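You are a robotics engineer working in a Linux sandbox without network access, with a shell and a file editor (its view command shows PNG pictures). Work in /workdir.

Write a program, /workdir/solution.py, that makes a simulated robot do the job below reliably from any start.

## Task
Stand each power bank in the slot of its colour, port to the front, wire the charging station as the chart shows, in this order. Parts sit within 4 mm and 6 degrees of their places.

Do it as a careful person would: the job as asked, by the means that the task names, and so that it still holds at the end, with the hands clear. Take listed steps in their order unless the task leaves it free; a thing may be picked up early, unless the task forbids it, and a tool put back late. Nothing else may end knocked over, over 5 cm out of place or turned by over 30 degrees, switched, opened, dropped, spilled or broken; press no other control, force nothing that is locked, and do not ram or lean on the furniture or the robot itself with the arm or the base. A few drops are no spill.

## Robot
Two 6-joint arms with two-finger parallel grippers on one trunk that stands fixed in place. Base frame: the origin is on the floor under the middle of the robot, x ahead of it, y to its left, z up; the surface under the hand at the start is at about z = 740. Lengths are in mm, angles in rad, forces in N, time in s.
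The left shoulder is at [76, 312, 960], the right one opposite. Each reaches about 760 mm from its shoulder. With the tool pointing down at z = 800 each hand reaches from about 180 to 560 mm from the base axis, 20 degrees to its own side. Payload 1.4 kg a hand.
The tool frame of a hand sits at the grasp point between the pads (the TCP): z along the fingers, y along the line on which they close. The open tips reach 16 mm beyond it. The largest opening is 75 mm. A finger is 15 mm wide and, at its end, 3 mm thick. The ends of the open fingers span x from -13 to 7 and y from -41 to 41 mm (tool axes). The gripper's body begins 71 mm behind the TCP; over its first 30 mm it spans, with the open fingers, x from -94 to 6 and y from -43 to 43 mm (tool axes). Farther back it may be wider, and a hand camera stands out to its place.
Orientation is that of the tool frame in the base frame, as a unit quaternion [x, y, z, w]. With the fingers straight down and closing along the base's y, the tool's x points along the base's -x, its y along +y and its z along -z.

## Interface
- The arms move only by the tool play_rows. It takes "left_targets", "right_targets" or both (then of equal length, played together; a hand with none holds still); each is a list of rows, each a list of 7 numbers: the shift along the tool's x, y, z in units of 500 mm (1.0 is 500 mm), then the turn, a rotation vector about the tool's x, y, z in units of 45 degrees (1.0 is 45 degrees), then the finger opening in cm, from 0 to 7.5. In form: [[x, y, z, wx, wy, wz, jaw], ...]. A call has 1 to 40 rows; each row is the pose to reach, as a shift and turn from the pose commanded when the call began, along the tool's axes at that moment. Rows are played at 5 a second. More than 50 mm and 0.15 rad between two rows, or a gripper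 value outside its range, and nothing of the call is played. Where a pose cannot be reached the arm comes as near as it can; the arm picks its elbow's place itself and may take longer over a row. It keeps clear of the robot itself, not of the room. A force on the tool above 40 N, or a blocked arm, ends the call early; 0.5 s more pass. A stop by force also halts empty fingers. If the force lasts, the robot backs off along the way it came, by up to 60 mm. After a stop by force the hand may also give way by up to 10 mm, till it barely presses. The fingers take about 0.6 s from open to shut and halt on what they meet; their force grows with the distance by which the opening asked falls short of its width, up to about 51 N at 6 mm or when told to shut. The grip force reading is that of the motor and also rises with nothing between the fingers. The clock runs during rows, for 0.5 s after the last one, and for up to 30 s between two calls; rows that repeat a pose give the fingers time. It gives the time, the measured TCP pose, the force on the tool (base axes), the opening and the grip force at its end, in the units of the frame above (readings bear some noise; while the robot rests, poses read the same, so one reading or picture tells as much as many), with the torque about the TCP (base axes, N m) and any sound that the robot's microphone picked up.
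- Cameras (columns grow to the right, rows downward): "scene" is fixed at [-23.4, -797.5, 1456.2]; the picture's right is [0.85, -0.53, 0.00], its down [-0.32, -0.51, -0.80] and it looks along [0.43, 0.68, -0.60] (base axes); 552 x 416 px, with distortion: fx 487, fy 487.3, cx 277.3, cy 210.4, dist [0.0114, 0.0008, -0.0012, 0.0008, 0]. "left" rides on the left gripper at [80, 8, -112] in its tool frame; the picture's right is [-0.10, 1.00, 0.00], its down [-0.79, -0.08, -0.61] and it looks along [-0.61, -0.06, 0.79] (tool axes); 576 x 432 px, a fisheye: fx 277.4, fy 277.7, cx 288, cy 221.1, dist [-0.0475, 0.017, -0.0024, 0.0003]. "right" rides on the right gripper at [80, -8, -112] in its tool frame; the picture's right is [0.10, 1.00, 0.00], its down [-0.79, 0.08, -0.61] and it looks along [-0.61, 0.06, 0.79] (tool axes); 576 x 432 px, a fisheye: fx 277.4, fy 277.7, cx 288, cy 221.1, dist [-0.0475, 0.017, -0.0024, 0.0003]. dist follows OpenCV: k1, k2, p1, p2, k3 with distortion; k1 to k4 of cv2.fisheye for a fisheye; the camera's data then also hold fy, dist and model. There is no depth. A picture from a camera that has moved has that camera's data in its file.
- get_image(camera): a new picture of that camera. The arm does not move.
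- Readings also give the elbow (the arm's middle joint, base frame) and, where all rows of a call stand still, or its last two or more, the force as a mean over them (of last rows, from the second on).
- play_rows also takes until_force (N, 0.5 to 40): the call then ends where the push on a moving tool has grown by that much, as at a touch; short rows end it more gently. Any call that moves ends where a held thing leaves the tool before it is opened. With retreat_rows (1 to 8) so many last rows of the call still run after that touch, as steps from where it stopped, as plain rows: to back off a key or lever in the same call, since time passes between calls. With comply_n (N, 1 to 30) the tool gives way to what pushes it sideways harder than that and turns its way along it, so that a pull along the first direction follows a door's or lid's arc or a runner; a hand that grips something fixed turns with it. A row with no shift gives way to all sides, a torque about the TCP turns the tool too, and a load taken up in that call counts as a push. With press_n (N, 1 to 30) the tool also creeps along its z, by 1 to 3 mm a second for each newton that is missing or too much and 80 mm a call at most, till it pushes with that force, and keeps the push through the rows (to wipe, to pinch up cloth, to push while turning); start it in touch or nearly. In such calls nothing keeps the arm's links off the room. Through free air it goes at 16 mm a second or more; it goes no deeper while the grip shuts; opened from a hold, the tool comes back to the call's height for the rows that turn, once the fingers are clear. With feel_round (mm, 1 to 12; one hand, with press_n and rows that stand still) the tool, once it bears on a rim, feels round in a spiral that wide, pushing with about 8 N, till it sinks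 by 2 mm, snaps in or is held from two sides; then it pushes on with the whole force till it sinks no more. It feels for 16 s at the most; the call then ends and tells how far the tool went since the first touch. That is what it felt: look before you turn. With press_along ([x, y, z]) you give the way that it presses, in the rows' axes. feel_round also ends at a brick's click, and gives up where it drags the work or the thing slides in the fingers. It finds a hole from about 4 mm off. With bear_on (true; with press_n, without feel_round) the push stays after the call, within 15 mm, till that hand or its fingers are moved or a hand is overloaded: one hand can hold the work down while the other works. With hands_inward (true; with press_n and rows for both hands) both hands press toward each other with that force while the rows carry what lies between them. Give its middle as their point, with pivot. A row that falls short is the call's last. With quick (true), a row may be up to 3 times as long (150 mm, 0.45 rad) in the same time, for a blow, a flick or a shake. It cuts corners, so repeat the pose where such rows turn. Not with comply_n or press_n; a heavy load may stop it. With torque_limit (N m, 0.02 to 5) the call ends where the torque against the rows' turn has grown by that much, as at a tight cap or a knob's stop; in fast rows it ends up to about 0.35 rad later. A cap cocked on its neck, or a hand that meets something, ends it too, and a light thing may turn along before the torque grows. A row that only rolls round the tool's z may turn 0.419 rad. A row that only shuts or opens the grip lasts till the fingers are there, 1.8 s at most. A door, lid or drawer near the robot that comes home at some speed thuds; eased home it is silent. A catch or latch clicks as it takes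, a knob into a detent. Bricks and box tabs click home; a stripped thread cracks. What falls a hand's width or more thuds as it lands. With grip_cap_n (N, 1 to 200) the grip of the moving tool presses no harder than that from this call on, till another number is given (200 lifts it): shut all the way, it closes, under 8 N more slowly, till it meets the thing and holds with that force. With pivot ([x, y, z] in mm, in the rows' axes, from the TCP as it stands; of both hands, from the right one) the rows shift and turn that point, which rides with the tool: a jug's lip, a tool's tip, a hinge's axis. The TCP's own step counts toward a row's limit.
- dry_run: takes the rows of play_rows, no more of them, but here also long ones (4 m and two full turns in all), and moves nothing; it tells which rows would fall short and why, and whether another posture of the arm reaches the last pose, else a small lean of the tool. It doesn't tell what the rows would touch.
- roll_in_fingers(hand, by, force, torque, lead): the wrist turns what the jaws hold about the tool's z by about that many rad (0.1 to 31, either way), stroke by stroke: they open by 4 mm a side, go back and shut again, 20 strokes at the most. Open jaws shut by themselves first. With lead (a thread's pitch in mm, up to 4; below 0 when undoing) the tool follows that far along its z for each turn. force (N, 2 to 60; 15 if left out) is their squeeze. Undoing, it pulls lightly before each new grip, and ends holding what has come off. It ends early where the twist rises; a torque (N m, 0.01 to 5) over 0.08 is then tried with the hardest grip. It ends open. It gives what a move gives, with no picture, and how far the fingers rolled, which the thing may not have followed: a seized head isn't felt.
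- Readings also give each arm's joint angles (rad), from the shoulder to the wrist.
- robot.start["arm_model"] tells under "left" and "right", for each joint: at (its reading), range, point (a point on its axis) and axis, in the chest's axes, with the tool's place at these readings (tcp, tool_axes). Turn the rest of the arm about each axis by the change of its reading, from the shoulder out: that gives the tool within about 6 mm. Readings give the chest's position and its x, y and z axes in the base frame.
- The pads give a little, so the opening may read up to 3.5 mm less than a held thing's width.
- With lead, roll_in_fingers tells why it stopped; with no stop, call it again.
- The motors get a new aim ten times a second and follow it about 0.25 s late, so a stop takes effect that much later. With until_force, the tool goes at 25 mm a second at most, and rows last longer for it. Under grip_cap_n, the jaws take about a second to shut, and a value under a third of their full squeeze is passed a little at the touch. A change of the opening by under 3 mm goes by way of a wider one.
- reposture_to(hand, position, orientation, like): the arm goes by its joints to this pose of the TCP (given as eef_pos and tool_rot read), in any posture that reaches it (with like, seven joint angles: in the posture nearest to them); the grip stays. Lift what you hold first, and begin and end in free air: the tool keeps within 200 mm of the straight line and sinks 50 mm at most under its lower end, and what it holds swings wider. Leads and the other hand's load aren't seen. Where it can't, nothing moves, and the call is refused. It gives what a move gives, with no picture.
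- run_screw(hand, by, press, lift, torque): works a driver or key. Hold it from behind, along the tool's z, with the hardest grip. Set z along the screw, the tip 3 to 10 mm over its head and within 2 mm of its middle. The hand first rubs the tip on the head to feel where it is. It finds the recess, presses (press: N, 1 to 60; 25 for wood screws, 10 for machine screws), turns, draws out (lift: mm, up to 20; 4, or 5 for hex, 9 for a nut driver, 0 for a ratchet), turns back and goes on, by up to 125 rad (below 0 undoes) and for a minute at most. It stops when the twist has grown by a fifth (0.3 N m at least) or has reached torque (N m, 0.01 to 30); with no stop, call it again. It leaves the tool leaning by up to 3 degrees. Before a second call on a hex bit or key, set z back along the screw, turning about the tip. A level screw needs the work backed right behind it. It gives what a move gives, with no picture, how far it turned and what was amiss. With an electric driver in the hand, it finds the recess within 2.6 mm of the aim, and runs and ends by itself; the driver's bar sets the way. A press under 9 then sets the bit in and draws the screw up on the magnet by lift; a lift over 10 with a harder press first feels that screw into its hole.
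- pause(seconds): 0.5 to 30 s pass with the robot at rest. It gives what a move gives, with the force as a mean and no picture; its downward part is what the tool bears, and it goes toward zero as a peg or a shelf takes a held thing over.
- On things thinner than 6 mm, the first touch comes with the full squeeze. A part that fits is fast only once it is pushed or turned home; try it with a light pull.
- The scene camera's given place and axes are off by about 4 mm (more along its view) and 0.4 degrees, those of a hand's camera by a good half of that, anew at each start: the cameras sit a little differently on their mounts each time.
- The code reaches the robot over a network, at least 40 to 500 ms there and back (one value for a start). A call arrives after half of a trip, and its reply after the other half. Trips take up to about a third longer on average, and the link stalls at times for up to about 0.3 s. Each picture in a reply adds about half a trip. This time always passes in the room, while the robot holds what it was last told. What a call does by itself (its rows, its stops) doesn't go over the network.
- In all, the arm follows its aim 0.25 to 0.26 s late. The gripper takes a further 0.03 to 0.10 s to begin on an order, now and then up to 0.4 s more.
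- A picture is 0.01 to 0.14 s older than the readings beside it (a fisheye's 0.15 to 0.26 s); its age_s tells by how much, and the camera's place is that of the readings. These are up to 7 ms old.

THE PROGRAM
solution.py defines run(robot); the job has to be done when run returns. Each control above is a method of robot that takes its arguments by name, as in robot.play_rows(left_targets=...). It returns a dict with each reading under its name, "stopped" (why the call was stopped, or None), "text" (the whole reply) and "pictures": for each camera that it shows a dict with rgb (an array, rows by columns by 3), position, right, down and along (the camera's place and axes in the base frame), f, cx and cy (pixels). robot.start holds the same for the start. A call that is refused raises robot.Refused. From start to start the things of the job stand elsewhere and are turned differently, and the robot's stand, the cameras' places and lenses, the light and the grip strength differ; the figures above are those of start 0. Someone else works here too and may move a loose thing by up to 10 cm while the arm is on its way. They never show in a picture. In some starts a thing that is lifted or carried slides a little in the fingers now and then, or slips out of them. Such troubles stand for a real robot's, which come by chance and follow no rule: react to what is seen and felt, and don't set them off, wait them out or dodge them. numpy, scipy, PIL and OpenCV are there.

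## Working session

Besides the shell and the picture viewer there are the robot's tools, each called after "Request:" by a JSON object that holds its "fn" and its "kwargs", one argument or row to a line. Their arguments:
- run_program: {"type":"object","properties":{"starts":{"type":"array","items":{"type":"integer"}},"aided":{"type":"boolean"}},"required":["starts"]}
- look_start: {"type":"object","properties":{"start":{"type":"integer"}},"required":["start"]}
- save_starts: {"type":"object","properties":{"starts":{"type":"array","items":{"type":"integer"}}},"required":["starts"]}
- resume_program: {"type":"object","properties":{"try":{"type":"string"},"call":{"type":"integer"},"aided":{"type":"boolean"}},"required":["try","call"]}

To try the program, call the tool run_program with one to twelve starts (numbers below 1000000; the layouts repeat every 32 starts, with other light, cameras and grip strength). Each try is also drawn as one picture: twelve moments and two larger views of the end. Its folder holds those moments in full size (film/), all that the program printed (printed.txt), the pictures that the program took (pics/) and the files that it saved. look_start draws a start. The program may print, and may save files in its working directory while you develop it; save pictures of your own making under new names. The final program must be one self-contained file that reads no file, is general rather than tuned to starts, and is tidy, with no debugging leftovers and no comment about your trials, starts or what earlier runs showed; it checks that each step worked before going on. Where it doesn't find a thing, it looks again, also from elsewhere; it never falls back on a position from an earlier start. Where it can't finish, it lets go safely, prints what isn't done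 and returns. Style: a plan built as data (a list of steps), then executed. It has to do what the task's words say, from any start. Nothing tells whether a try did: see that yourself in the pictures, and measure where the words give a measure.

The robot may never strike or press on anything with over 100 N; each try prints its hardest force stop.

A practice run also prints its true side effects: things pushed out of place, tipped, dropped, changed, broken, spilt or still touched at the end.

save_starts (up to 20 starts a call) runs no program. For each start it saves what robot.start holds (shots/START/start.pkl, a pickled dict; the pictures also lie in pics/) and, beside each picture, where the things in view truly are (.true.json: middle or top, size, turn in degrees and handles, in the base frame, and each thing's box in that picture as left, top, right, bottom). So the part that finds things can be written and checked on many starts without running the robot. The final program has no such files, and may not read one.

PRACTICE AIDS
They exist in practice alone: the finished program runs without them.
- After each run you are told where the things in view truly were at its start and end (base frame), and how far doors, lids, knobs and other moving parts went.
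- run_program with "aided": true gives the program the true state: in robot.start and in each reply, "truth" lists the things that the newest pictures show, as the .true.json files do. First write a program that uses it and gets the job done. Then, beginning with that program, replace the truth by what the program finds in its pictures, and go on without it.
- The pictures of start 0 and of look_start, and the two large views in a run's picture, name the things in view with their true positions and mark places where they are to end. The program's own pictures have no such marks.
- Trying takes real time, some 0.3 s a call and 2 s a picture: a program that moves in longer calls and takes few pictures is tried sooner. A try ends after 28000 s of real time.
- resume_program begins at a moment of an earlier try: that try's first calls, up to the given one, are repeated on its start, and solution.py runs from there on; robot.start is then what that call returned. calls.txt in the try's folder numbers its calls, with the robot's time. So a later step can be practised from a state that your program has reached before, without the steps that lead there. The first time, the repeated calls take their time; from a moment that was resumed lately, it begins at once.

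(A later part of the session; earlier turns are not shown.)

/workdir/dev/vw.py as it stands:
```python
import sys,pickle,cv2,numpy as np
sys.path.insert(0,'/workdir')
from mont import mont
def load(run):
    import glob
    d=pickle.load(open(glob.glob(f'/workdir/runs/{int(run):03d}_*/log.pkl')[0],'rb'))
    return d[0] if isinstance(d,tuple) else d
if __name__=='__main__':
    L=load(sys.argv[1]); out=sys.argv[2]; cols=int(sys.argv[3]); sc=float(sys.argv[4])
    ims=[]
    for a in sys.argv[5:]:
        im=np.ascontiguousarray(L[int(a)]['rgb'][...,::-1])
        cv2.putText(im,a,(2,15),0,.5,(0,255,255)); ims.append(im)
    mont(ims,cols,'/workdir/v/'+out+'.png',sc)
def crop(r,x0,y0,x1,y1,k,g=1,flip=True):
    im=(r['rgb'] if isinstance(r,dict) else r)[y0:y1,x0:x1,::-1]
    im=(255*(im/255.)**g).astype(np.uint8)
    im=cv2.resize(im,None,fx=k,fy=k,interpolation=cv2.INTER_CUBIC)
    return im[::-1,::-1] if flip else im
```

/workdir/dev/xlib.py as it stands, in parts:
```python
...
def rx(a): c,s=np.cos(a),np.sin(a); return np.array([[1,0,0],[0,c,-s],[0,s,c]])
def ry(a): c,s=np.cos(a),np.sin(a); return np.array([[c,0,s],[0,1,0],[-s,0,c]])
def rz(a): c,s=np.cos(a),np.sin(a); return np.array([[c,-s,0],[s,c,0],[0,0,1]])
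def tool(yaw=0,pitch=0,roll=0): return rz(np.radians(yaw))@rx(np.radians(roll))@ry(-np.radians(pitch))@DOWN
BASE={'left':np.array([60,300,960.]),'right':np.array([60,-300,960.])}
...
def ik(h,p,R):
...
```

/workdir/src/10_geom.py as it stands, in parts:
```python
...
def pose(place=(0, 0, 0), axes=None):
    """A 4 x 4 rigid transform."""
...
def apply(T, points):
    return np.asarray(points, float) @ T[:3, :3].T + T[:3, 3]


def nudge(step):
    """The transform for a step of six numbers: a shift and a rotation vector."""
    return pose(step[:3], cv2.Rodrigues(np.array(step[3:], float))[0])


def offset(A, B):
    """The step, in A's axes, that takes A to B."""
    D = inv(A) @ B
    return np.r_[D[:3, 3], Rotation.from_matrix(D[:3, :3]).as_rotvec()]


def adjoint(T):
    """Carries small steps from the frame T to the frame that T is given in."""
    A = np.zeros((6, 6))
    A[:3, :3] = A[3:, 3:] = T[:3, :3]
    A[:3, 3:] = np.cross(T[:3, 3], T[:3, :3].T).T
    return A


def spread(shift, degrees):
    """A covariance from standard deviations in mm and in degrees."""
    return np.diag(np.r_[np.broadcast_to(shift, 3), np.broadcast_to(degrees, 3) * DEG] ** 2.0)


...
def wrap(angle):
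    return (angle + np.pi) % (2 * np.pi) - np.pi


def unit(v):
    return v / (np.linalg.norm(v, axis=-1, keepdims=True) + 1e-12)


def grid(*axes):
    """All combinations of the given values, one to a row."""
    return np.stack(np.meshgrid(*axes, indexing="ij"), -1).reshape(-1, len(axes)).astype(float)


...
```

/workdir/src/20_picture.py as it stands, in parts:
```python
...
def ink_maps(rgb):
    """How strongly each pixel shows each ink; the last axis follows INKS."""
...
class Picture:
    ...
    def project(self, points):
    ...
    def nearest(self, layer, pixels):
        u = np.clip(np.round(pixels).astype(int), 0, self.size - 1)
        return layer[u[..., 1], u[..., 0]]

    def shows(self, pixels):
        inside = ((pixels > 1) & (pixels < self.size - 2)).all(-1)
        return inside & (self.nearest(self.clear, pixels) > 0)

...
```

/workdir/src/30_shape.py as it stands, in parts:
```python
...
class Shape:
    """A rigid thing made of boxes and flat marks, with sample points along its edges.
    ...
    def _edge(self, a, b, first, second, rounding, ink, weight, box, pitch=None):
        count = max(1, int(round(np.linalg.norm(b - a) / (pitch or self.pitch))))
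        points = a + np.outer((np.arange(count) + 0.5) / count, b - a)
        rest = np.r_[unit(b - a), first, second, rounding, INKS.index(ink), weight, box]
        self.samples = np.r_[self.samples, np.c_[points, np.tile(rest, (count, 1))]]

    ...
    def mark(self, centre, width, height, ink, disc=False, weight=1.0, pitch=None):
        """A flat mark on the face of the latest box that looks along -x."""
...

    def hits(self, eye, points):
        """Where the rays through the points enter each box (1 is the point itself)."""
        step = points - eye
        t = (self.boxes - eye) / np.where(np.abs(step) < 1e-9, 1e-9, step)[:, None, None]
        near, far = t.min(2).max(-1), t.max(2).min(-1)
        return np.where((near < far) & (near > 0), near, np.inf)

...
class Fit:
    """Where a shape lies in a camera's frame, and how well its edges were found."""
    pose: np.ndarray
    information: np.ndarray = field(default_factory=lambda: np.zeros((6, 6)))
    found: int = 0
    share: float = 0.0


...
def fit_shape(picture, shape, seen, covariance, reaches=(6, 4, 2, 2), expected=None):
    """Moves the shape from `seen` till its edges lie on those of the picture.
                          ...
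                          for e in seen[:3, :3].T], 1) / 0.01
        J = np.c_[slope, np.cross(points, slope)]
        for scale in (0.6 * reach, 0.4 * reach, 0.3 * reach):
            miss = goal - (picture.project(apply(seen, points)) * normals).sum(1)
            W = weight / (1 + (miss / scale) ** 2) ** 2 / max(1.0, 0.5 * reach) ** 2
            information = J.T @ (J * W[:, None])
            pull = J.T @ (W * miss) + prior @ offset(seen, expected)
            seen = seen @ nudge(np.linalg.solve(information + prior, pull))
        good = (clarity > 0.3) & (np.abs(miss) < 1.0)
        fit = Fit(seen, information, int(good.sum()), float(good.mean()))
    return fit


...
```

View /workdir/v/a.png

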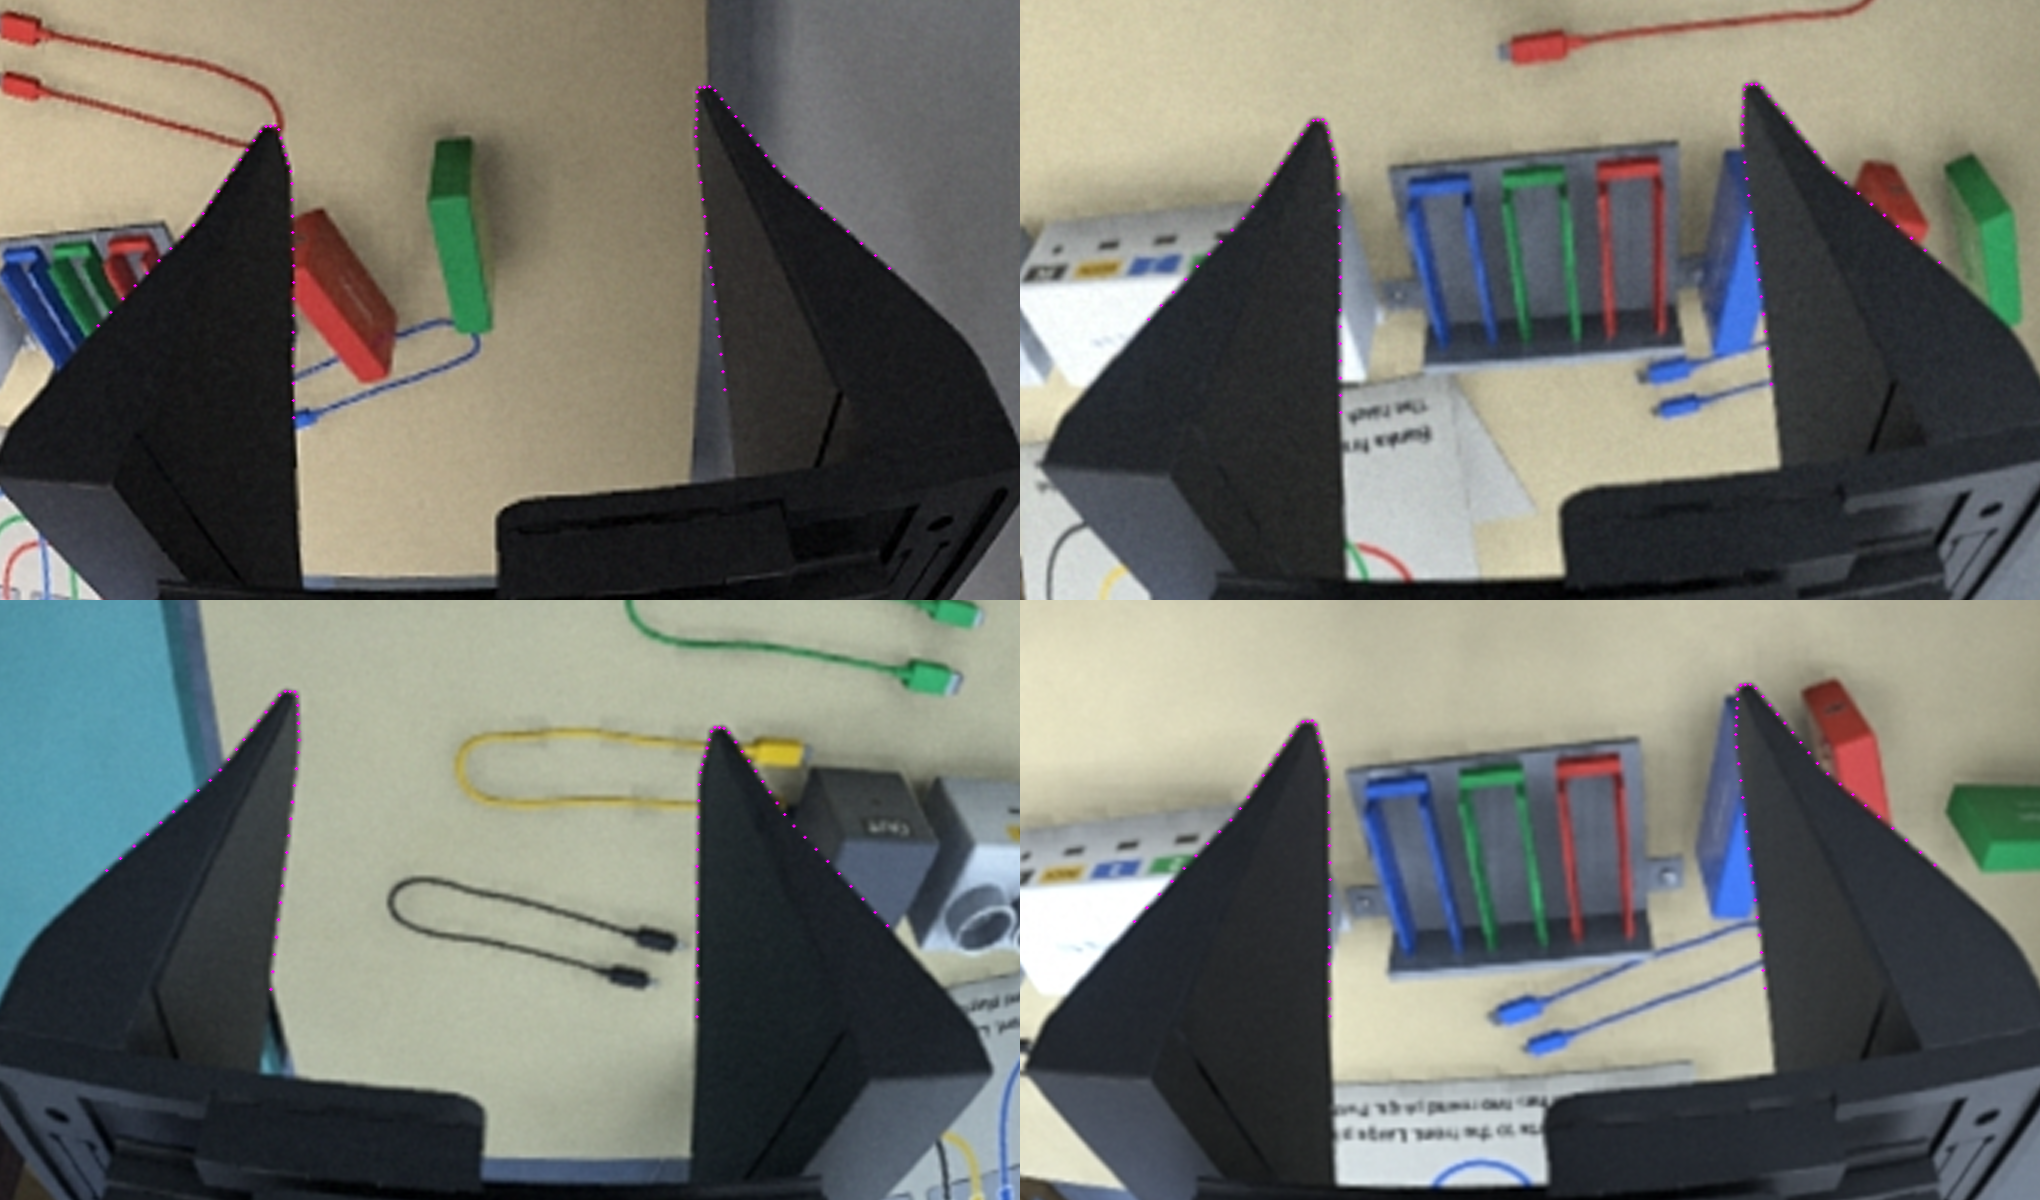

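```bash
cd /workdir/dev; cat > far.py <<'E'
from ba import *
import json,glob,xlib
def ok(h,p,R):
    q=xlib.ik(h,p,R)
    return q is not None and abs(q[3])<1.5 and abs(q[4])<1.5 and abs(q[5])<2.0 and q[2]>.42
for s in range(32):
    th={}
    for f in glob.glob(f'/workdir/shots/{s}/pics/*.true.json'):
        for t in json.load(open(f))['things']: th[(t['name'],tuple(t['centre']))]=t
    out=f'{s:2d}'
    for n,h in(('blue lead','left'),('black lead','right')):
        t=[t for t in th.values() if t['name']==n][0]; c=np.array(t['corners']); c=c[np.argsort(-c[:,2])]
        ends=c[:2,:2]; bot=c[2:,:2].mean(0); d=unit(ends[1]-ends[0])[::-1]*[1,-1]; d*=np.sign(d@(ends.mean(0)-bot))
        P=ends+d*23; B=xlib.BASE[h][:2]; r=np.hypot(*(P-B).T); p=P[r.argmin()]; hd=np.arctan2(d[1],d[0]); az=np.arctan2(*(p-B)[::-1])
        res=[]
        for mis in(0,20,40):
            best=99
            for roll in range(0,60,5):
                if any(ok(h,np.r_[p,740]-R@[3,0,15],R) for f in(0,180) for m in{-mis,mis} for sg in(-1,1) for l in range(-35,46,10) for R in[xlib.tool(hd/DEG+f+m,l,sg*roll)]): best=roll;break
            res.append(best)
        out+=f' | {n[:5]} p{p.round()} r {r.min():.0f} rel {wrap(hd-az)/DEG:4.0f} U r {np.hypot(*(bot-B)):.0f} roll {res}'.ljust(72)
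    print(out)
E
python3 far.py
```

```text
 0 | blue  p[612. 249.] r 554 rel  -61 U r 519 roll [0, 0, 0]              | black p[ 548. -439.] r 507 rel  129 U r 638 roll [0, 0, 0]           
 1 | blue  p[624. 329.] r 565 rel  -80 U r 584 roll [5, 0, 0]              | black p[ 601. -291.] r 541 rel   73 U r 540 roll [0, 0, 0]           
 2 | blue  p[644. 297.] r 584 rel  -69 U r 566 roll [5, 0, 0]              | black p[ 672. -122.] r 638 rel   75 U r 640 roll [20, 10, 0]         
 3 | blue  p[615. 298.] r 555 rel -118 U r 666 roll [0, 0, 0]              | black p[ 564. -371.] r 509 rel  113 U r 609 roll [0, 0, 0]           
 4 | blue  p[649. 208.] r 596 rel  -99 U r 659 roll [15, 0, 0]             | black p[ 686. -344.] r 628 rel   67 U r 608 roll [15, 0, 0]          
 5 | blue  p[521. 277.] r 461 rel -126 U r 588 roll [0, 0, 0]              | black p[ 607. -391.] r 554 rel  132 U r 688 roll [0, 0, 0]           
 6 | blue  p[649. 189.] r 600 rel  -76 U r 604 roll [15, 0, 0]             | black p[ 595. -565.] r 597 rel  -12 U r 558 roll [0, 0, 0]           
 7 | blue  p[716. 204.] r 663 rel  -75 U r 661 roll [30, 15, 5]            | black p[ 506. -417.] r 461 rel -179 U r 601 roll [0, 0, 0]           
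 8 | blue  p[679. 106.] r 648 rel  -50 U r 575 roll [10, 0, 0]             | black p[ 538. -413.] r 492 rel   84 U r 524 roll [0, 0, 0]           
 9 | blue  p[610. 312.] r 551 rel  -72 U r 545 roll [0, 0, 0]              | black p[ 592. -360.] r 536 rel   94 U r 593 roll [5, 0, 0]           
10 | blue  p[701. 337.] r 642 rel  -89 U r 678 roll [25, 20, 5]            | black p[ 582. -267.] r 523 rel   91 U r 570 roll [0, 0, 0]           
11 | blue  p[576. 373.] r 522 rel  -79 U r 539 roll [0, 0, 0]              | black p[ 620. -311.] r 560 rel   75 U r 568 roll [5, 0, 0]           
12 | blue  p[644. 260.] r 585 rel  -61 U r 549 roll [0, 0, 0]              | black p[ 654. -344.] r 596 rel  120 U r 707 roll [0, 0, 0]           
13 | blue  p[705. 371.] r 649 rel  -86 U r 680 roll [30, 20, 5]            | black p[ 722. -269.] r 663 rel  100 U r 730 roll [30, 20, 10]        
14 | blue  p[639. 308.] r 579 rel  -58 U r 533 roll [0, 0, 0]              | black p[ 611. -365.] r 555 rel  118 U r 664 roll [0, 0, 0]           
15 | blue  p[638. 239.] r 582 rel  -96 U r 638 roll [10, 0, 0]             | black p[ 659. -376.] r 604 rel   73 U r 603 roll [10, 0, 0]          
16 | blue  p[667. 404.] r 616 rel  -97 U r 675 roll [20, 10, 0]            | black p[ 728. -186.] r 677 rel   76 U r 678 roll [35, 20, 15]        
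17 | blue  p[597. 405.] r 547 rel  -87 U r 582 roll [5, 0, 0]              | black p[ 633. -304.] r 573 rel   73 U r 568 roll [5, 0, 0]           
18 | blue  p[644. 274.] r 584 rel  -98 U r 647 roll [15, 0, 0]             | black p[ 699. -298.] r 639 rel   96 U r 697 roll [25, 15, 5]         
19 | blue  p[664. 237.] r 607 rel  -67 U r 584 roll [10, 0, 0]             | black p[ 696. -393.] r 643 rel   88 U r 678 roll [25, 20, 5]         
20 | blue  p[523. 416.] r 477 rel  -87 U r 557 roll [0, 0, 0]              | black p[ 661. -219.] r 607 rel  108 U r 692 roll [10, 0, 0]          
21 | blue  p[654. 401.] r 603 rel -100 U r 667 roll [15, 0, 0]             | black p[ 601. -224.] r 547 rel   96 U r 607 roll [5, 0, 0]           
22 | blue  p[662. 224.] r 607 rel  -83 U r 629 roll [20, 5, 0]             | black p[ 562. -456.] r 526 rel   78 U r 539 roll [0, 0, 0]           
23 | blue  p[634. 257.] r 575 rel  -99 U r 641 roll [10, 0, 0]             | black p[ 720. -352.] r 663 rel   86 U r 694 roll [30, 25, 10]        
24 | blue  p[681. 284.] r 622 rel  -72 U r 612 roll [15, 5, 0]             | black p[ 518. -360.] r 462 rel   87 U r 497 roll [0, 0, 0]           
25 | blue  p[652. 223.] r 597 rel  -57 U r 573 roll [0, 0, 0]              | black p[ 615. -422.] r 568 rel  133 U r 704 roll [0, 0, 0]           
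26 | blue  p[586. 281.] r 527 rel -110 U r 620 roll [0, 0, 0]              | black p[ 627. -358.] r 570 rel   72 U r 567 roll [5, 0, 0]           
27 | blue  p[597. 408.] r 547 rel -125 U r 670 roll [0, 0, 0]              | black p[ 597. -307.] r 537 rel  124 U r 659 roll [0, 0, 0]           
28 | blue  p[699. 231.] r 642 rel -110 U r 734 roll [20, 5, 0]             | black p[ 619. -364.] r 563 rel   94 U r 618 roll [10, 0, 0]          
29 | blue  p[667. 295.] r 607 rel  -94 U r 658 roll [20, 10, 0]            | black p[ 692. -397.] r 639 rel   92 U r 689 roll [25, 20, 5]         
30 | blue  p[722. 307.] r 662 rel  -92 U r 706 roll [30, 25, 15]           | black p[ 572. -519.] r 557 rel   -5 U r 511 roll [0, 0, 0]           
31 | blue  p[635. 310.] r 575 rel  -79 U r 590 roll [10, 0, 0]             | black p[ 648. -303.] r 588 rel   59 U r 541 roll [0, 0, 0]           
```

```bash
cd /workdir; cat > src/40_things.py <<'E'
# ---------------------------------------------------------------- the things of the job

PORT_HEIGHT = 32.0
HUB_PORTS = {"hub 1": ("red", 76), "hub 2": ("green", 38), "hub 3": ("blue", 0),
             "hub DOCK": ("yellow", -38), "hub IN": ("dark", -76)}
OTHER_PORTS = {"dock": -165, "supply": -262}
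SLOTS = {"red": 248, "green": 200, "blue": 152}
SLOT_FLOOR = 6.2
BANK = np.array([100.0, 22.0, 56.0])
BANK_PORT = np.array([-50.0, 0.0, -2.0])
PLUGS = {"large": ((26, 16, 9), (8, 12, 4.5)),          # housing and tip: length, width, height
         "small": ((26, 13, 9), (6, 8.3, 2.6)),
         "round": ((26, 11, 11), (9, 5.5, 5.5))}
CABLE = 300.0


def station_shape():
    """The origin is on the table under the hub's middle port; x points into the hub."""
    shape = Shape(6).box((0, 85), (-100, 100), (0, 65), "pale", 5, 0.3)
    for ink, y in HUB_PORTS.values():
        mouth = (6.8, 6.8) if ink == "dark" else (14, 6.2)
        shape.mark((0, y, 51.5), 30, 13.3, ink, pitch=3)
        shape.mark((0, y, PORT_HEIGHT), *mouth, "dark", ink == "dark", pitch=2)
    y = OTHER_PORTS["dock"]
    shape.box((0, 85), (y - 45, y + 45), (0, 65), "pale", 5, 0.3)
    shape.mark((0, y, 51.5), 30, 13.2, "yellow", pitch=3)
    shape.mark((0, y, PORT_HEIGHT), 10.3, 4.2, "dark", pitch=2)
    shape.box((25, 62), (y - 38, y + 38), (65, 82), "pale", weight=0)
    y = OTHER_PORTS["supply"]
    shape.box((0, 105), (y - 30, y + 30), (0, 65), "dark", 5, 0.5, 5)
    shape.box((-11.2, 106), (125.5, 274.5), (0, SLOT_FLOOR), "dark", 0, 0.3)
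    shape.box((101.3, 106), (125.5, 274.5), (0, 34), "dark", weight=0)
    for ink, y in SLOTS.items():
        for side in (-1, 1):
            shape.box((-0.8, 101.3), (y + side * 12.6, y + side * 15.9), (SLOT_FLOOR, 28.8), ink, 0, 0.4)
        shape.box((-7, -0.8), (y - 15.9, y + 15.9), (SLOT_FLOOR, 15), ink, 0, 0.7, 3)
    return shape


def bank_shape(ink, port=False):
    """The origin is the bank's middle; the port looks along -x."""
    shape = Shape(4).box(*np.outer(BANK, [-0.5, 0.5]), ink, 3)
    return shape.mark(BANK_PORT, 10.3, 4.2, "dark", pitch=1.5) if port else shape


def plug_shape(kind, ink):
    """The origin is the housing's middle; the tip points along x."""
    housing, tip = PLUGS[kind]
    half = housing[0] / 2
    shape = Shape(2).box(*np.outer(housing, [-0.5, 0.5]), ink, 2)
    shape.box((half - 1.5, half + tip[0]), *np.outer(tip[1:], [-0.5, 0.5]), "pale",
              2.6 if kind == "round" else 0.4, 0.3)
    shape.box((-half - 10, -half + 3), (-3, 3), (-3, 3), ink, 2.7, 0.4)
    return shape.box((-half - 25, -half - 8), (-2, 2), (-2, 2), ink, weight=0)


STATION = station_shape()
CHART = np.array([[(205 + 0.35 * z, -275, z), (330, 145, z + 60)] for z in range(0, 240, 60)])


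@dataclass(eq=False)
class Thing:
    """A bank or a plug, and where it was last seen."""
    kind: str
    ink: str
    pose: np.ndarray = None
    placed: bool = False

    def __post_init__(self):
        self.is_bank = self.kind == "bank"
        self.size = BANK if self.is_bank else np.array(PLUGS[self.kind][0], float)
        self.shape = bank_shape(self.ink) if self.is_bank else plug_shape(self.kind, self.ink)

    def __str__(self):
        colour = "black" if self.ink == "dark" else self.ink
        return f"{colour} bank" if self.is_bank else f"{colour} {self.kind} plug"


# ---------------------------------------------------------------- the hand's own shape

FINGER = np.array([(16, -5.3, 2.7), (1.9, -17.9, 5.2), (-11, -26.2, 7.5), (-36, -42, 17.9),
                   (-50, -51, 25), (-64, -60, 28)])      # sections: z, front edge's x, thickness
FINGER_BACK = 6.0
FINGERTIP = np.array([0.0, 0.0, 16.0])
EYE = np.array([80.0, 0.0, -112.0])
WIDE_OPEN = 75.0


def finger_shape(opening):
    """The outline that the two fingers show to the hand's camera."""
    shape = Shape(3).box((0, 1), (0, 1), (-201, -200), "dark", weight=0)
    for side in (-1, 1):
        y = side * (opening + 1) / 2
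        corner = [(FINGER_BACK, y, FINGER[0, 0])]
        inner = corner + [(x, y, z) for z, x, _ in FINGER[:3]]
        outer = corner + [(FINGER_BACK, y + side * thick, z) for z, _, thick in FINGER[:4]]
        shape.rim(inner, (0, -side, 0), (-1, 0, 1), "dark").rim(outer, (1, 0, 0), (0, side, 1), "dark")
    return shape


def hand_parts(opening):
    """The corners of convex pieces that together make up what the camera sees of the hand."""
    parts = [grid([FINGER_BACK, -94], np.linspace(-66, 66, 7), [-64, -90]),
             grid([-10, -80], [-36, 0, 36], [-90, -170])]
    for side in (-1, 1):
        for sections in zip(FINGER, FINGER[1:]):
            parts.append(np.array([(x, side * ((opening + 1) / 2 + t), z) for z, front, thick in sections
                                   for x in (FINGER_BACK, front) for t in (0, thick)]))
    return parts


def hand_balls(opening):
    """Balls (x, y, z, radius) that fill the hand, for keeping it clear of things."""
    balls = [np.c_[grid(np.linspace(-86, -2, 5), np.linspace(-58, 58, 6), [-72, -95]), np.full(60, 9)],
             [(-44, 0, z, 38) for z in (-120, -160, -200, -240)],
             [(x, 0, EYE[2] - 8, 14) for x in (10, 35, 58)], [(*(EYE + [4, 0, -6]), 27)]]
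    for z in (16, 11, 6, 0, -8, -16, -26, -38, -50, -62):
        front, thick = (np.interp(-z, -FINGER[:, 0], FINGER[:, i]) for i in (1, 2))
        xs = np.linspace(front, FINGER_BACK, 3 + int(-front / 15))
        ys = np.outer([-1, 1], (opening + 1) / 2 + np.array([0, thick])).ravel()
        balls.append(grid(xs, ys, [z], [0]))
    return np.concatenate(balls)


E
python3 - <<'E'
p='/workdir/src/30_shape.py'; s=open(p).read()
s=s.replace('''    def hits(self, eye, points):''','''    def rim(self, corners, normal, outward, ink):
        """A line of edges in the plane with this normal, with the ink ending toward `outward`."""
        corners = np.array(corners, float)
        for a, b in zip(corners, corners[1:]):
            across = unit(np.cross(b - a, normal))
            self._edge(a, b, unit(EYE - a), across * np.sign(across @ outward), -1, ink, 1, 0,
                       min(self.pitch, np.linalg.norm(b - a) / 3))
        return self

    def hits(self, eye, points):''')
s=s.replace('''        good = (clarity > 0.3) & (np.abs(miss) < 1.0)
        fit = Fit(seen, information, int(good.sum()), float(good.mean()))''','''        good = (clarity > 0.3) / (1 + (miss / 0.9) ** 4)
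        fit = Fit(seen, information, good.sum(), np.average(good, weights=shape.samples[ids, 14]))''')
s=s.replace("    found: int = 0\n","    found: float = 0.0\n")
open(p,'w').write(s)
E
cat > src/50_arm.py <<'E'
# ---------------------------------------------------------------- the arms

SHOULDERS = {"left": np.array([60.0, 300, 960]), "right": np.array([60.0, -300, 960])}
UPPER_ARM, FOREARM, WRIST, HAND = 264.0, np.array([245.0, 0, 60]), 74.0, np.array([44, 0, 166.3])
FOREARM_LENGTH, FOREARM_BEND = np.linalg.norm(FOREARM), np.arctan2(FOREARM[2], FOREARM[0])
LOWEST = np.array([-100, -70, 24, -83, -83, -113]) * DEG
HIGHEST = np.array([100, 100, 165, 83, 83, 113]) * DEG
STIFFNESS = np.array([80, 80, 80, 10, 10, 10]) * 1000.0             # N mm a radian
FRICTION = np.array([0.45, 1.25, 1.2, 1.3, 1.15, 0.82]) * DEG       # how far a joint trails its aim
FLEX = np.array([0.3, 0.07, 0.04, 0.04, 0.12, 0.08])                # a link trails its motor by this part
SAG = np.array([0, 0.06, 0.17, 0, 0, 0]) * DEG / 1000               # a link sags this much for a N mm
LEVERS = np.array([450, 450, 380, 260, 180, 50])                    # from each joint to the fingertips


def chain(hand, q):
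    """For six joint angles: a point on each axis, the axes, and the tool's pose."""
    turn = rz(q[0])
    shoulder = SHOULDERS[hand] + 20 * turn[:, 0]
    elbow = shoulder + turn @ ry(q[1]) @ (UPPER_ARM * UP)
    wrist = elbow + turn @ ry(q[1] + q[2] - np.pi / 2) @ FOREARM
    pitched = turn @ ry(q[1] + q[2] + q[3] - np.pi)
    swung = pitched @ rx(q[4])
    swivel = wrist - WRIST * pitched[:, 2]
    axes = swung @ rz(q[5]) @ FINGERS_DOWN
    return (np.array([SHOULDERS[hand], shoulder, elbow, wrist, swivel, swivel]),
            np.array([UP, turn[:, 1], turn[:, 1], turn[:, 1], pitched[:, 0], swung[:, 2]]),
            pose(swivel + axes @ HAND, axes))


def bend(out, up):
    """Shoulder and elbow angles that put the wrist so far out and up, or None."""
    cosine = (out ** 2 + up ** 2 - UPPER_ARM ** 2 - FOREARM_LENGTH ** 2) / (2 * UPPER_ARM * FOREARM_LENGTH)
    if abs(cosine) > 1:
        return None
    elbow = np.arccos(cosine)
    inner = np.arctan2(FOREARM_LENGTH * np.sin(elbow), UPPER_ARM + FOREARM_LENGTH * cosine)
    return np.arctan2(out, up) - inner, elbow + FOREARM_BEND


def joints_of(hand, T):
    """The six joint angles for a pose of the tool, or None."""
    swivel = T[:3, 3] - T[:3, :3] @ HAND - SHOULDERS[hand]
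    turn = np.arctan2(swivel[1], swivel[0])
    M = rz(-turn) @ T[:3, :3] @ FINGERS_DOWN
    pitch = np.arctan2(M[0, 2], M[2, 2])
    angles = bend(np.hypot(*swivel[:2]) - 20 + WRIST * np.sin(pitch), swivel[2] + WRIST * np.cos(pitch))
    if angles is None:
        return None
    return np.array([turn, *angles, pitch + np.pi - sum(angles),
                     np.arcsin(np.clip(-M[1, 2], -1, 1)), np.arctan2(M[1, 0], M[1, 1])])


def twists(hand, q):
    """How the tool moves for a small turn of each joint: one step in the base frame to a column."""
    points, axes, _ = chain(hand, q)
    return np.c_[np.cross(points, axes), axes].T


def sag(hand, q):
    """How far the links bend under their weight."""
    points, axes, tool = chain(hand, q)
    weights = np.array([14, 10, 4.4, 9.8])
    middles = np.r_[(points[1:4] + points[2:5]) / 2, [apply(tool, [-40, 0, -110])]]
    torques = np.zeros(6)
    for j in (1, 2):
        torques[j] = weights[j - 1:] @ np.cross(UP, middles[j - 1:] - points[j]) @ axes[j]
    return SAG * torques


class Trouble(Exception):
    """A step went wrong; it may be tried again."""


class Bearings:
    """A Kalman filter for where the station stands and how far each arm's readings are off.

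    Its state: the station's x, y, z and heading; then, for each arm, six joint offsets and a step
    from the reckoned tool frame to the real one.
    """
    FIRST = {"left": 4, "right": 16}

    def __init__(self):
        arm = np.r_[np.full(6, 2.0 * DEG), np.full(3, 1.0), np.full(3, 0.6 * DEG)]
        self.state = np.r_[np.zeros(2), TABLE, np.zeros(25)]
        self.covariance = np.diag(np.r_[30, 30, 1.0, 5 * DEG, arm, arm] ** 2)

    @property
    def station(self):
        return pose(self.state[:3], rz(self.state[3]))

    def joint_offsets(self, hand):
        return self.state[self.FIRST[hand]:][:6]

    def hand_offset(self, hand):
        return nudge(self.state[self.FIRST[hand]:][6:12])

    def loosen(self, hand, travel):
        """The offsets change a little as the joints travel."""
        joints = self.FIRST[hand] + np.arange(6)
        self.covariance[joints, joints] += (0.04 * DEG) ** 2 + (0.15 * DEG) ** 2 * min(travel, 1.5)

    def slope(self, arm):
        """How the station, as this arm's camera sees it, moves with the state."""
        H, first = np.zeros((6, len(self.state))), self.FIRST[arm.hand]
        back = adjoint(inv(self.station))
        H[:3, :3], H[5, 3] = self.station[:3, :3].T, 1
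        H[:, first:first + 6] = -back @ twists(arm.hand, arm.bent(arm.joints))
        H[:, first + 6:first + 12] = -back @ adjoint(arm.tool)
        return H

    def doubt(self, arm):
        H = self.slope(arm)
        return H @ self.covariance @ H.T

    def correct(self, arm, fit):
        """Takes in a fit of the station to a picture of this arm's camera."""
        noise = np.linalg.inv(0.5 * fit.information + np.linalg.inv(spread(40, 10))) + spread(0.1, 0.03)
        before = self.state.copy()
        for _ in range(3):
            H = self.slope(arm)
            miss = offset(inv(arm.camera) @ self.station, fit.pose) + H @ (self.state - before)
            gain = self.covariance @ H.T @ np.linalg.inv(H @ self.covariance @ H.T + noise)
            self.state = before + gain @ miss
        self.covariance = self.covariance - gain @ H @ self.covariance
        self.covariance = (self.covariance + self.covariance.T) / 2


class Arm:
    """Drives one arm by its joints, with their friction and their offsets made up for."""

    def __init__(self, robot, hand, bearings):
        self.robot, self.hand, self.bearings = robot, hand, bearings
        self.reply = robot.start
        self.aim = joints_of(hand, self.read_pose)
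        self.jaw = min(self.opening, WIDE_OPEN)
        self.trail = np.array([-FRICTION, FRICTION])    # aim less angle, going down and going up
        self.mount = None                               # the camera in the tool's frame
        self.held = None                                # the thing in the fingers
        self.hold = None                                # and its pose in the tool's frame

    # ---- what the readings tell

    @property
    def read_pose(self):
        axes = Rotation.from_quat(self.reply[self.hand + "_tool_rot"]).as_matrix()
        return pose(self.reply[self.hand + "_eef_pos"], axes)

    @property
    def opening(self):
        return self.reply[self.hand + "_opening"]

    @property
    def joints(self):
        motors = joints_of(self.hand, self.read_pose)
        return motors - FLEX * (self.aim - motors)

    def bent(self, q):
        return q + self.bearings.joint_offsets(self.hand) + sag(self.hand, q)

    def tool_at(self, q):
        return chain(self.hand, self.bent(q))[2] @ self.bearings.hand_offset(self.hand)

    @property
    def tool(self):
        return self.tool_at(self.joints)

    @property
    def camera(self):
        return self.tool @ self.mount

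    def joints_for(self, T, spare=0.0):
        """The joint angles that bring the real tool to T, or None if it is out of reach."""
        q = joints_of(self.hand, T @ inv(self.bearings.hand_offset(self.hand)))
        if q is None:
            return None
        q = q - self.bearings.joint_offsets(self.hand)
        if (q < LOWEST + spare).any() or (q > HIGHEST - spare).any():
            return None
        return q - sag(self.hand, q)

    # ---- motion

    def take_aim(self, q):
        """Sets the commanded pose afresh, to that of these joint angles."""
        T, side = chain(self.hand, q)[2], 1 if self.hand == "right" else -1
        like = [side * q[0], q[1], 0, q[2], q[3], np.pi / 2 - side * q[4], -side * q[5]]
        self.reply = self.robot.reposture_to(
            hand=self.hand, position=T[:3, 3].tolist(), like=[float(a) for a in like],
            orientation=Rotation.from_matrix(T[:3, :3]).as_quat().tolist())
        self.aim = np.array(q)

    def play(self, aims, rest=0, jaw=None):
        """Commands these joint angles, one set to a row, and then rests for so many rows."""
        self.jaw = self.jaw if jaw is None else min(jaw, WIDE_OPEN)
        steps, before = [], self.aim
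        for aim in aims:
            step = offset(chain(self.hand, before)[2], chain(self.hand, aim)[2])
            count = int(max(np.linalg.norm(step[:3]) / 42, np.linalg.norm(step[3:]) / 0.13)) + 1
            steps.extend(np.linspace(before, aim, count + 1)[1:])
            before = aim
        steps += [before] * rest
        start = self.joints
        for first in range(0, len(steps), 40):
            origin, batch = chain(self.hand, self.aim)[2], steps[first:first + 40]
            rows = [(offset(origin, chain(self.hand, q)[2]) / np.repeat([500, np.pi / 4], 3)).tolist()
                    + [float(self.jaw) / 10] for q in batch]
            self.reply = self.robot.play_rows(**{self.hand + "_targets": rows})
            self.aim = batch[-1]
            if self.reply["stopped"]:
                reason = self.reply["stopped"]
                self.take_aim(joints_of(self.hand, self.read_pose))
                raise Trouble(f"the {self.hand} arm was stopped: {reason}")
        self.bearings.loosen(self.hand, np.abs(self.joints - start).max())

    def follow(self, path, rest=2, jaw=None, free=True):
        """Takes the joints through these angles. In free air it learns how far they trail."""
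        before, lead, aims = self.joints, self.aim - self.joints, []
        start, run = before, np.zeros(6)
        for q in path:
            step = q - before
            going = np.abs(step) * LEVERS > 0.1
            run = np.where(going & (step * run < 0), step, run + step * going)
            lead = np.where(going, np.where(step > 0, self.trail[1], self.trail[0]), lead)
            aims.append(q + lead)
            before = q
        self.play(aims, rest, jaw)
        if free and rest:
            self.learn(run, (np.abs(run) > 1.5 * DEG) & (np.abs(self.joints - start) > 0.3 * DEG))

    def learn(self, direction, slid):
        for j in np.flatnonzero(slid):
            row, trail = int(direction[j] > 0), self.aim[j] - self.joints[j]
            if abs(trail - self.trail[row, j]) < 0.8 * DEG:
                self.trail[row, j] += 0.6 * (trail - self.trail[row, j])

    def line(self, goal, step, start=None):
        """Joint angles along the straight way to a pose, or None if a part of it is out of reach."""
        start = self.tool if start is None else start
        whole = offset(start, goal)
        count = int(max(np.linalg.norm(whole[:3]), 250 * np.linalg.norm(whole[3:])) / step) + 1
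        path = [self.joints_for(start @ nudge(whole * (i + 1) / count)) for i in range(count)]
        return None if any(q is None for q in path) else path

    def slide(self, goal, step=10.0, **options):
        path = self.line(goal, step)
        if path is None:
            raise Trouble(f"out of the {self.hand} arm's reach")
        self.follow(path, **options)

    def miss(self, goal):
        """How far the fingertips are from where they would be at `goal`."""
        return apply(goal, FINGERTIP) - apply(self.tool, FINGERTIP)

    def settle(self, goal, tolerance, tries=6):
        """Creeps to a nearby pose in free air."""
        wanted = self.joints_for(goal)
        if wanted is None:
            raise Trouble(f"out of the {self.hand} arm's reach")
        urged = np.zeros(6)
        for _ in range(tries):
            before = self.joints
            gap, lead = wanted - before, self.aim - before
            if np.linalg.norm(self.miss(goal)) < tolerance and np.abs(gap).max() < tolerance * DEG:
                break
            going, way = np.abs(gap) * LEVERS > 0.3 * tolerance, np.sign(gap)
            edge = np.abs(np.where(gap > 0, self.trail[1], self.trail[0]))
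            push = np.where(urged == way, lead * way, np.maximum(lead * way, 0.85 * edge))
            self.play([np.where(going, wanted + way * push, self.aim)], rest=2)
            urged = np.where(going, way, urged)
            self.learn(way, going & ((self.joints - before) * way > 0.1 * DEG))

    def grip(self, jaw, rest=0):
        self.play([self.aim], rest, jaw)


E
cat > src/60_sight.py <<'E'
# ---------------------------------------------------------------- finding things in a picture

TABLE_COLOUR = np.array([200.0, 190, 150])
LEAST_INK = {"red": 0.15, "green": 0.08, "blue": 0.1, "yellow": 0.17}
TABLE_TOP = np.array([[215.0, -700], [900, 760]])


def corners(box):
    """Points on the edges of a box."""
    return grid(*np.linspace(box[0], box[1], 3).T)


class View:
    """A picture, where its camera stood, and the colours in it, judged against the table's."""

    def __init__(self, picture, camera):
        self.picture, self.camera = picture, camera
        spots = self.pixels(grid(np.arange(260, 700, 15), np.arange(-560, 600, 15), [TABLE]))
        spots = spots[picture.shows(spots)]
        samples = picture.nearest(picture.rgb, spots) if len(spots) > 20 else TABLE_COLOUR[None]
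        warmth = (samples[:, 0] - samples[:, 2]) / (samples.sum(1) + 30)
        usual = (warmth > np.percentile(warmth, 30)) | (len(samples) == 1)
        table = np.median(samples[usual], 0)
        inks = ink_maps(cv2.GaussianBlur(picture.rgb, (0, 0), 0.7) * (TABLE_COLOUR / np.maximum(table, 10)))
        light = -inks[..., 4] - ink_maps(TABLE_COLOUR)[4] * -1
        self.masks = {ink: inks[..., INKS.index(ink)] > least for ink, least in LEAST_INK.items()}
        coloured = np.any(list(self.masks.values()), 0)
        self.masks["dark"] = (light < -0.2) & ~coloured
        self.masks["pale"] = (inks[..., 5] > -0.03) & (light > -0.1) & ~coloured
        self.masks["bare"] = (np.abs(inks[..., 5] + 0.088) < 0.045) & (light > -0.2) & ~coloured

    def pixels(self, points):
        return self.picture.project(apply(inv(self.camera), points))

    def on_level(self, pixels, height):
        """Where the rays through these pixels meet the level so high above the table."""
        rays = self.picture.rays(pixels) @ self.camera[:3, :3].T
        lengths = (TABLE + height - self.camera[2, 3]) / np.minimum(rays[:, 2], -1e-3)
        return self.camera[:3, 3] + rays * lengths[:, None]

    def outline_of(self, T, boxes, margin):
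        """A mask of these boxes, grown by `margin` mm, in the frame T."""
        mask = np.zeros(self.picture.clear.shape, np.uint8)
        for box in boxes:
            points = apply(inv(self.camera) @ T, corners(box + [[-margin], [margin]]))
            points = points[points[:, 2] > 1]
            if len(points) > 2:
                hull = cv2.convexHull(np.round(self.picture.project(points)).astype(np.int32))
                cv2.fillConvexPoly(mask, hull, 1)
        return mask > 0

    def rate(self, layer, probes, weights, places, unknown):
        """For each place (x, y, heading) on the table, the weighted sum of a layer at the probes."""
        cos, sin = np.cos(places[:, 2:]), np.sin(places[:, 2:])
        x, y, z = probes.T
        pixels = self.pixels(np.stack([places[:, :1] + cos * x - sin * y, places[:, 1:2] + sin * x + cos * y,
                                       0 * cos + z + TABLE], -1))
        return np.where(self.picture.shows(pixels), self.picture.nearest(layer, pixels), unknown) @ weights

    def fit(self, shape, T, covariance, reaches=(6, 4, 2, 2)):
        """Fits a shape that lies near the pose T; the fit's pose is in the base frame."""
        fit = fit_shape(self.picture, shape, inv(self.camera) @ T, covariance, reaches)
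        fit.pose = self.camera @ fit.pose
        return fit


def soft(mask, blur):
    return cv2.GaussianBlur(mask.astype(np.float32), (0, 0), blur)


def place_pose(place, height=0.0):
    return pose((place[0], place[1], TABLE + height), rz(place[2]))


def spot_station(view):
    """The likeliest pose of the station, by the colours of its parts."""
    probes = {ink: grid([10, 50, 90], [y - 14, y + 14], [25]) for ink, y in SLOTS.items()}
    layers = {ink: soft(ndimage.binary_dilation(view.masks[ink], iterations=3), 2) for ink in SLOTS}
    probes.update(pale=grid([10, 75], [-200, -130, -90, -30, 30, 90], [65]),
                  dark=grid([10, 50, 95], [-282, -242], [65]),
                  bare=grid([-25], [-260, -165, -60, 0, 60, 150, 250], [0]))
    layers.update({ink: soft(view.masks[ink], 2) for ink in ("pale", "dark", "bare")})
    best = np.array([500.0, 20, 0])
    for steps in (grid(np.arange(-130, 131, 10), np.arange(-260, 261, 10), np.arange(-16, 17, 4) * DEG),
                  grid(np.arange(-10, 11, 2), np.arange(-10, 11, 2), np.arange(-4, 4.1, 1) * DEG)):
        places = best + steps
        scores = sum(view.rate(layers[ink], points, np.ones(len(points)), places, 0.4)
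                     for ink, points in probes.items())
        best = places[scores.argmax()]
    return place_pose(best)


def thick_spots(view, mask, height, least, most, apart):
    """Places above the table where the mask is between `least` and `most` mm in radius."""
    depth = cv2.distanceTransform((mask & (view.picture.clear > 0)).astype(np.uint8), cv2.DIST_L2, 5)
    depth = cv2.GaussianBlur(depth, (0, 0), 1.0)
    rows, columns = np.nonzero((depth == cv2.dilate(depth, np.ones((5, 5), np.uint8))) & (depth > 1.3))
    if not len(rows):
        return []
    points = view.on_level(np.c_[columns, rows], height)
    radii = depth[rows, columns] * np.linalg.norm(points - view.camera[:3, 3], axis=1) / view.picture.focal[0]
    spots = []
    for i in np.argsort(-radii):
        on_table = (points[i, :2] > TABLE_TOP[0]).all() and (points[i, :2] < TABLE_TOP[1]).all()
        if on_table and least < radii[i] < most and all(np.linalg.norm(points[i] - p) > apart for p in spots):
            spots.append(points[i])
    return spots


def spot_bank(view, bank, hidden):
    """The best fit of this bank anywhere in the view, or None."""
    mask = view.masks[bank.ink] & ~hidden
    layer = soft(mask, 1.0) + 0.5 * hidden * (1 - mask)
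    inside = grid(np.linspace(-46, 46, 7), [-8, 8], [4, 28, 52])
    around = grid(np.arange(-15, 16, 5), np.arange(-15, 16, 5), np.arange(0, 180, 7.5) * DEG)
    fits = []
    for spot in thick_spots(view, mask, 30, 9, 45, 30)[:3]:
        best = np.r_[spot[:2], 0]
        for steps in (around * [2.5, 2.5, 1], grid(*[np.arange(-8, 9, 2)] * 2, np.arange(-8, 9, 2) * DEG)):
            scores = view.rate(layer, inside, np.ones(len(inside)), best + steps, 0.5)
            best = (best + steps)[scores > scores.max() - 0.3].mean(0) if len(steps) < 1000 \
                else (best + steps)[scores.argmax()]
        fits.append(view.fit(bank.shape, place_pose(best, BANK[2] / 2), spread((10, 10, 2), (1, 1, 10)),
                             (10, 7, 4, 2, 2)))
    fits = [fit for fit in fits if fit.share > 0.55 and fit.found > 25]
    return max(fits, key=lambda fit: fit.found, default=None)


PLUG_PROBES = np.r_[np.c_[grid([-10, -5, 0, 5, 10], [-3, 0, 3], [5]), np.ones(15)],
                    np.c_[grid([-16, -20, -25, -30], [0], [4]), np.full(4, 2.0)],
                    np.c_[grid([19, 22, 25], [0], [4]), np.full(3, -2.0)],
                    np.c_[grid([-8, 8], [-14, 14], [4]), np.full(4, -1.0)],
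                    np.c_[grid([-22], [-9, 9], [4]), np.full(2, -1.5)]]


def spot_plugs(view, ink, hidden):
    """All plugs of this ink that lie in the view, as (kind, fit), the best first."""
    mask = view.masks[ink] & ~hidden
    layer = soft(mask, 0.8)
    around = grid(np.arange(-8, 9, 2), np.arange(-8, 9, 2), np.arange(0, 360, 8) * DEG)
    kinds = ["round"] if ink == "dark" else ["large", "small"]
    found = []
    for spot in thick_spots(view, mask, 5, 3.6, 13, 14)[:8]:
        places = around + np.r_[spot[:2], 0]
        scores = view.rate(layer, PLUG_PROBES[:, :3], PLUG_PROBES[:, 3], places, 0.3)
        if scores.max() < 13:
            continue
        T = place_pose(places[scores.argmax()], 5)
        rolls = [0] if ink == "dark" else [0, np.pi / 2]
        fits = [(kind, view.fit(plug_shape(kind, ink), T @ pose(axes=rx(roll)),
                                spread((4, 3, 3), (3, 6, 6)), (5, 3, 2, 2)))
                for kind in kinds for roll in rolls]
        kind, fit = max(fits, key=lambda pair: pair[1].share - 0.1 * abs(pair[1].pose[2, 1]))
        if fit.share > 0.55 and fit.found > 15:
            found.append((kind, fit))
    found.sort(key=lambda pair: -pair[1].share)
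    return [(kind, fit) for i, (kind, fit) in enumerate(found)
            if all(np.linalg.norm(fit.pose[:3, 3] - other.pose[:3, 3]) > 10 for _, other in found[:i])]


E
sed -i 's/light = -inks\[..., 4\] - ink_maps(TABLE_COLOUR)\[4\] \* -1/light = ink_maps(TABLE_COLOUR)[4] - inks[..., 4]/' src/60_sight.py
```

```text
(no output)
```

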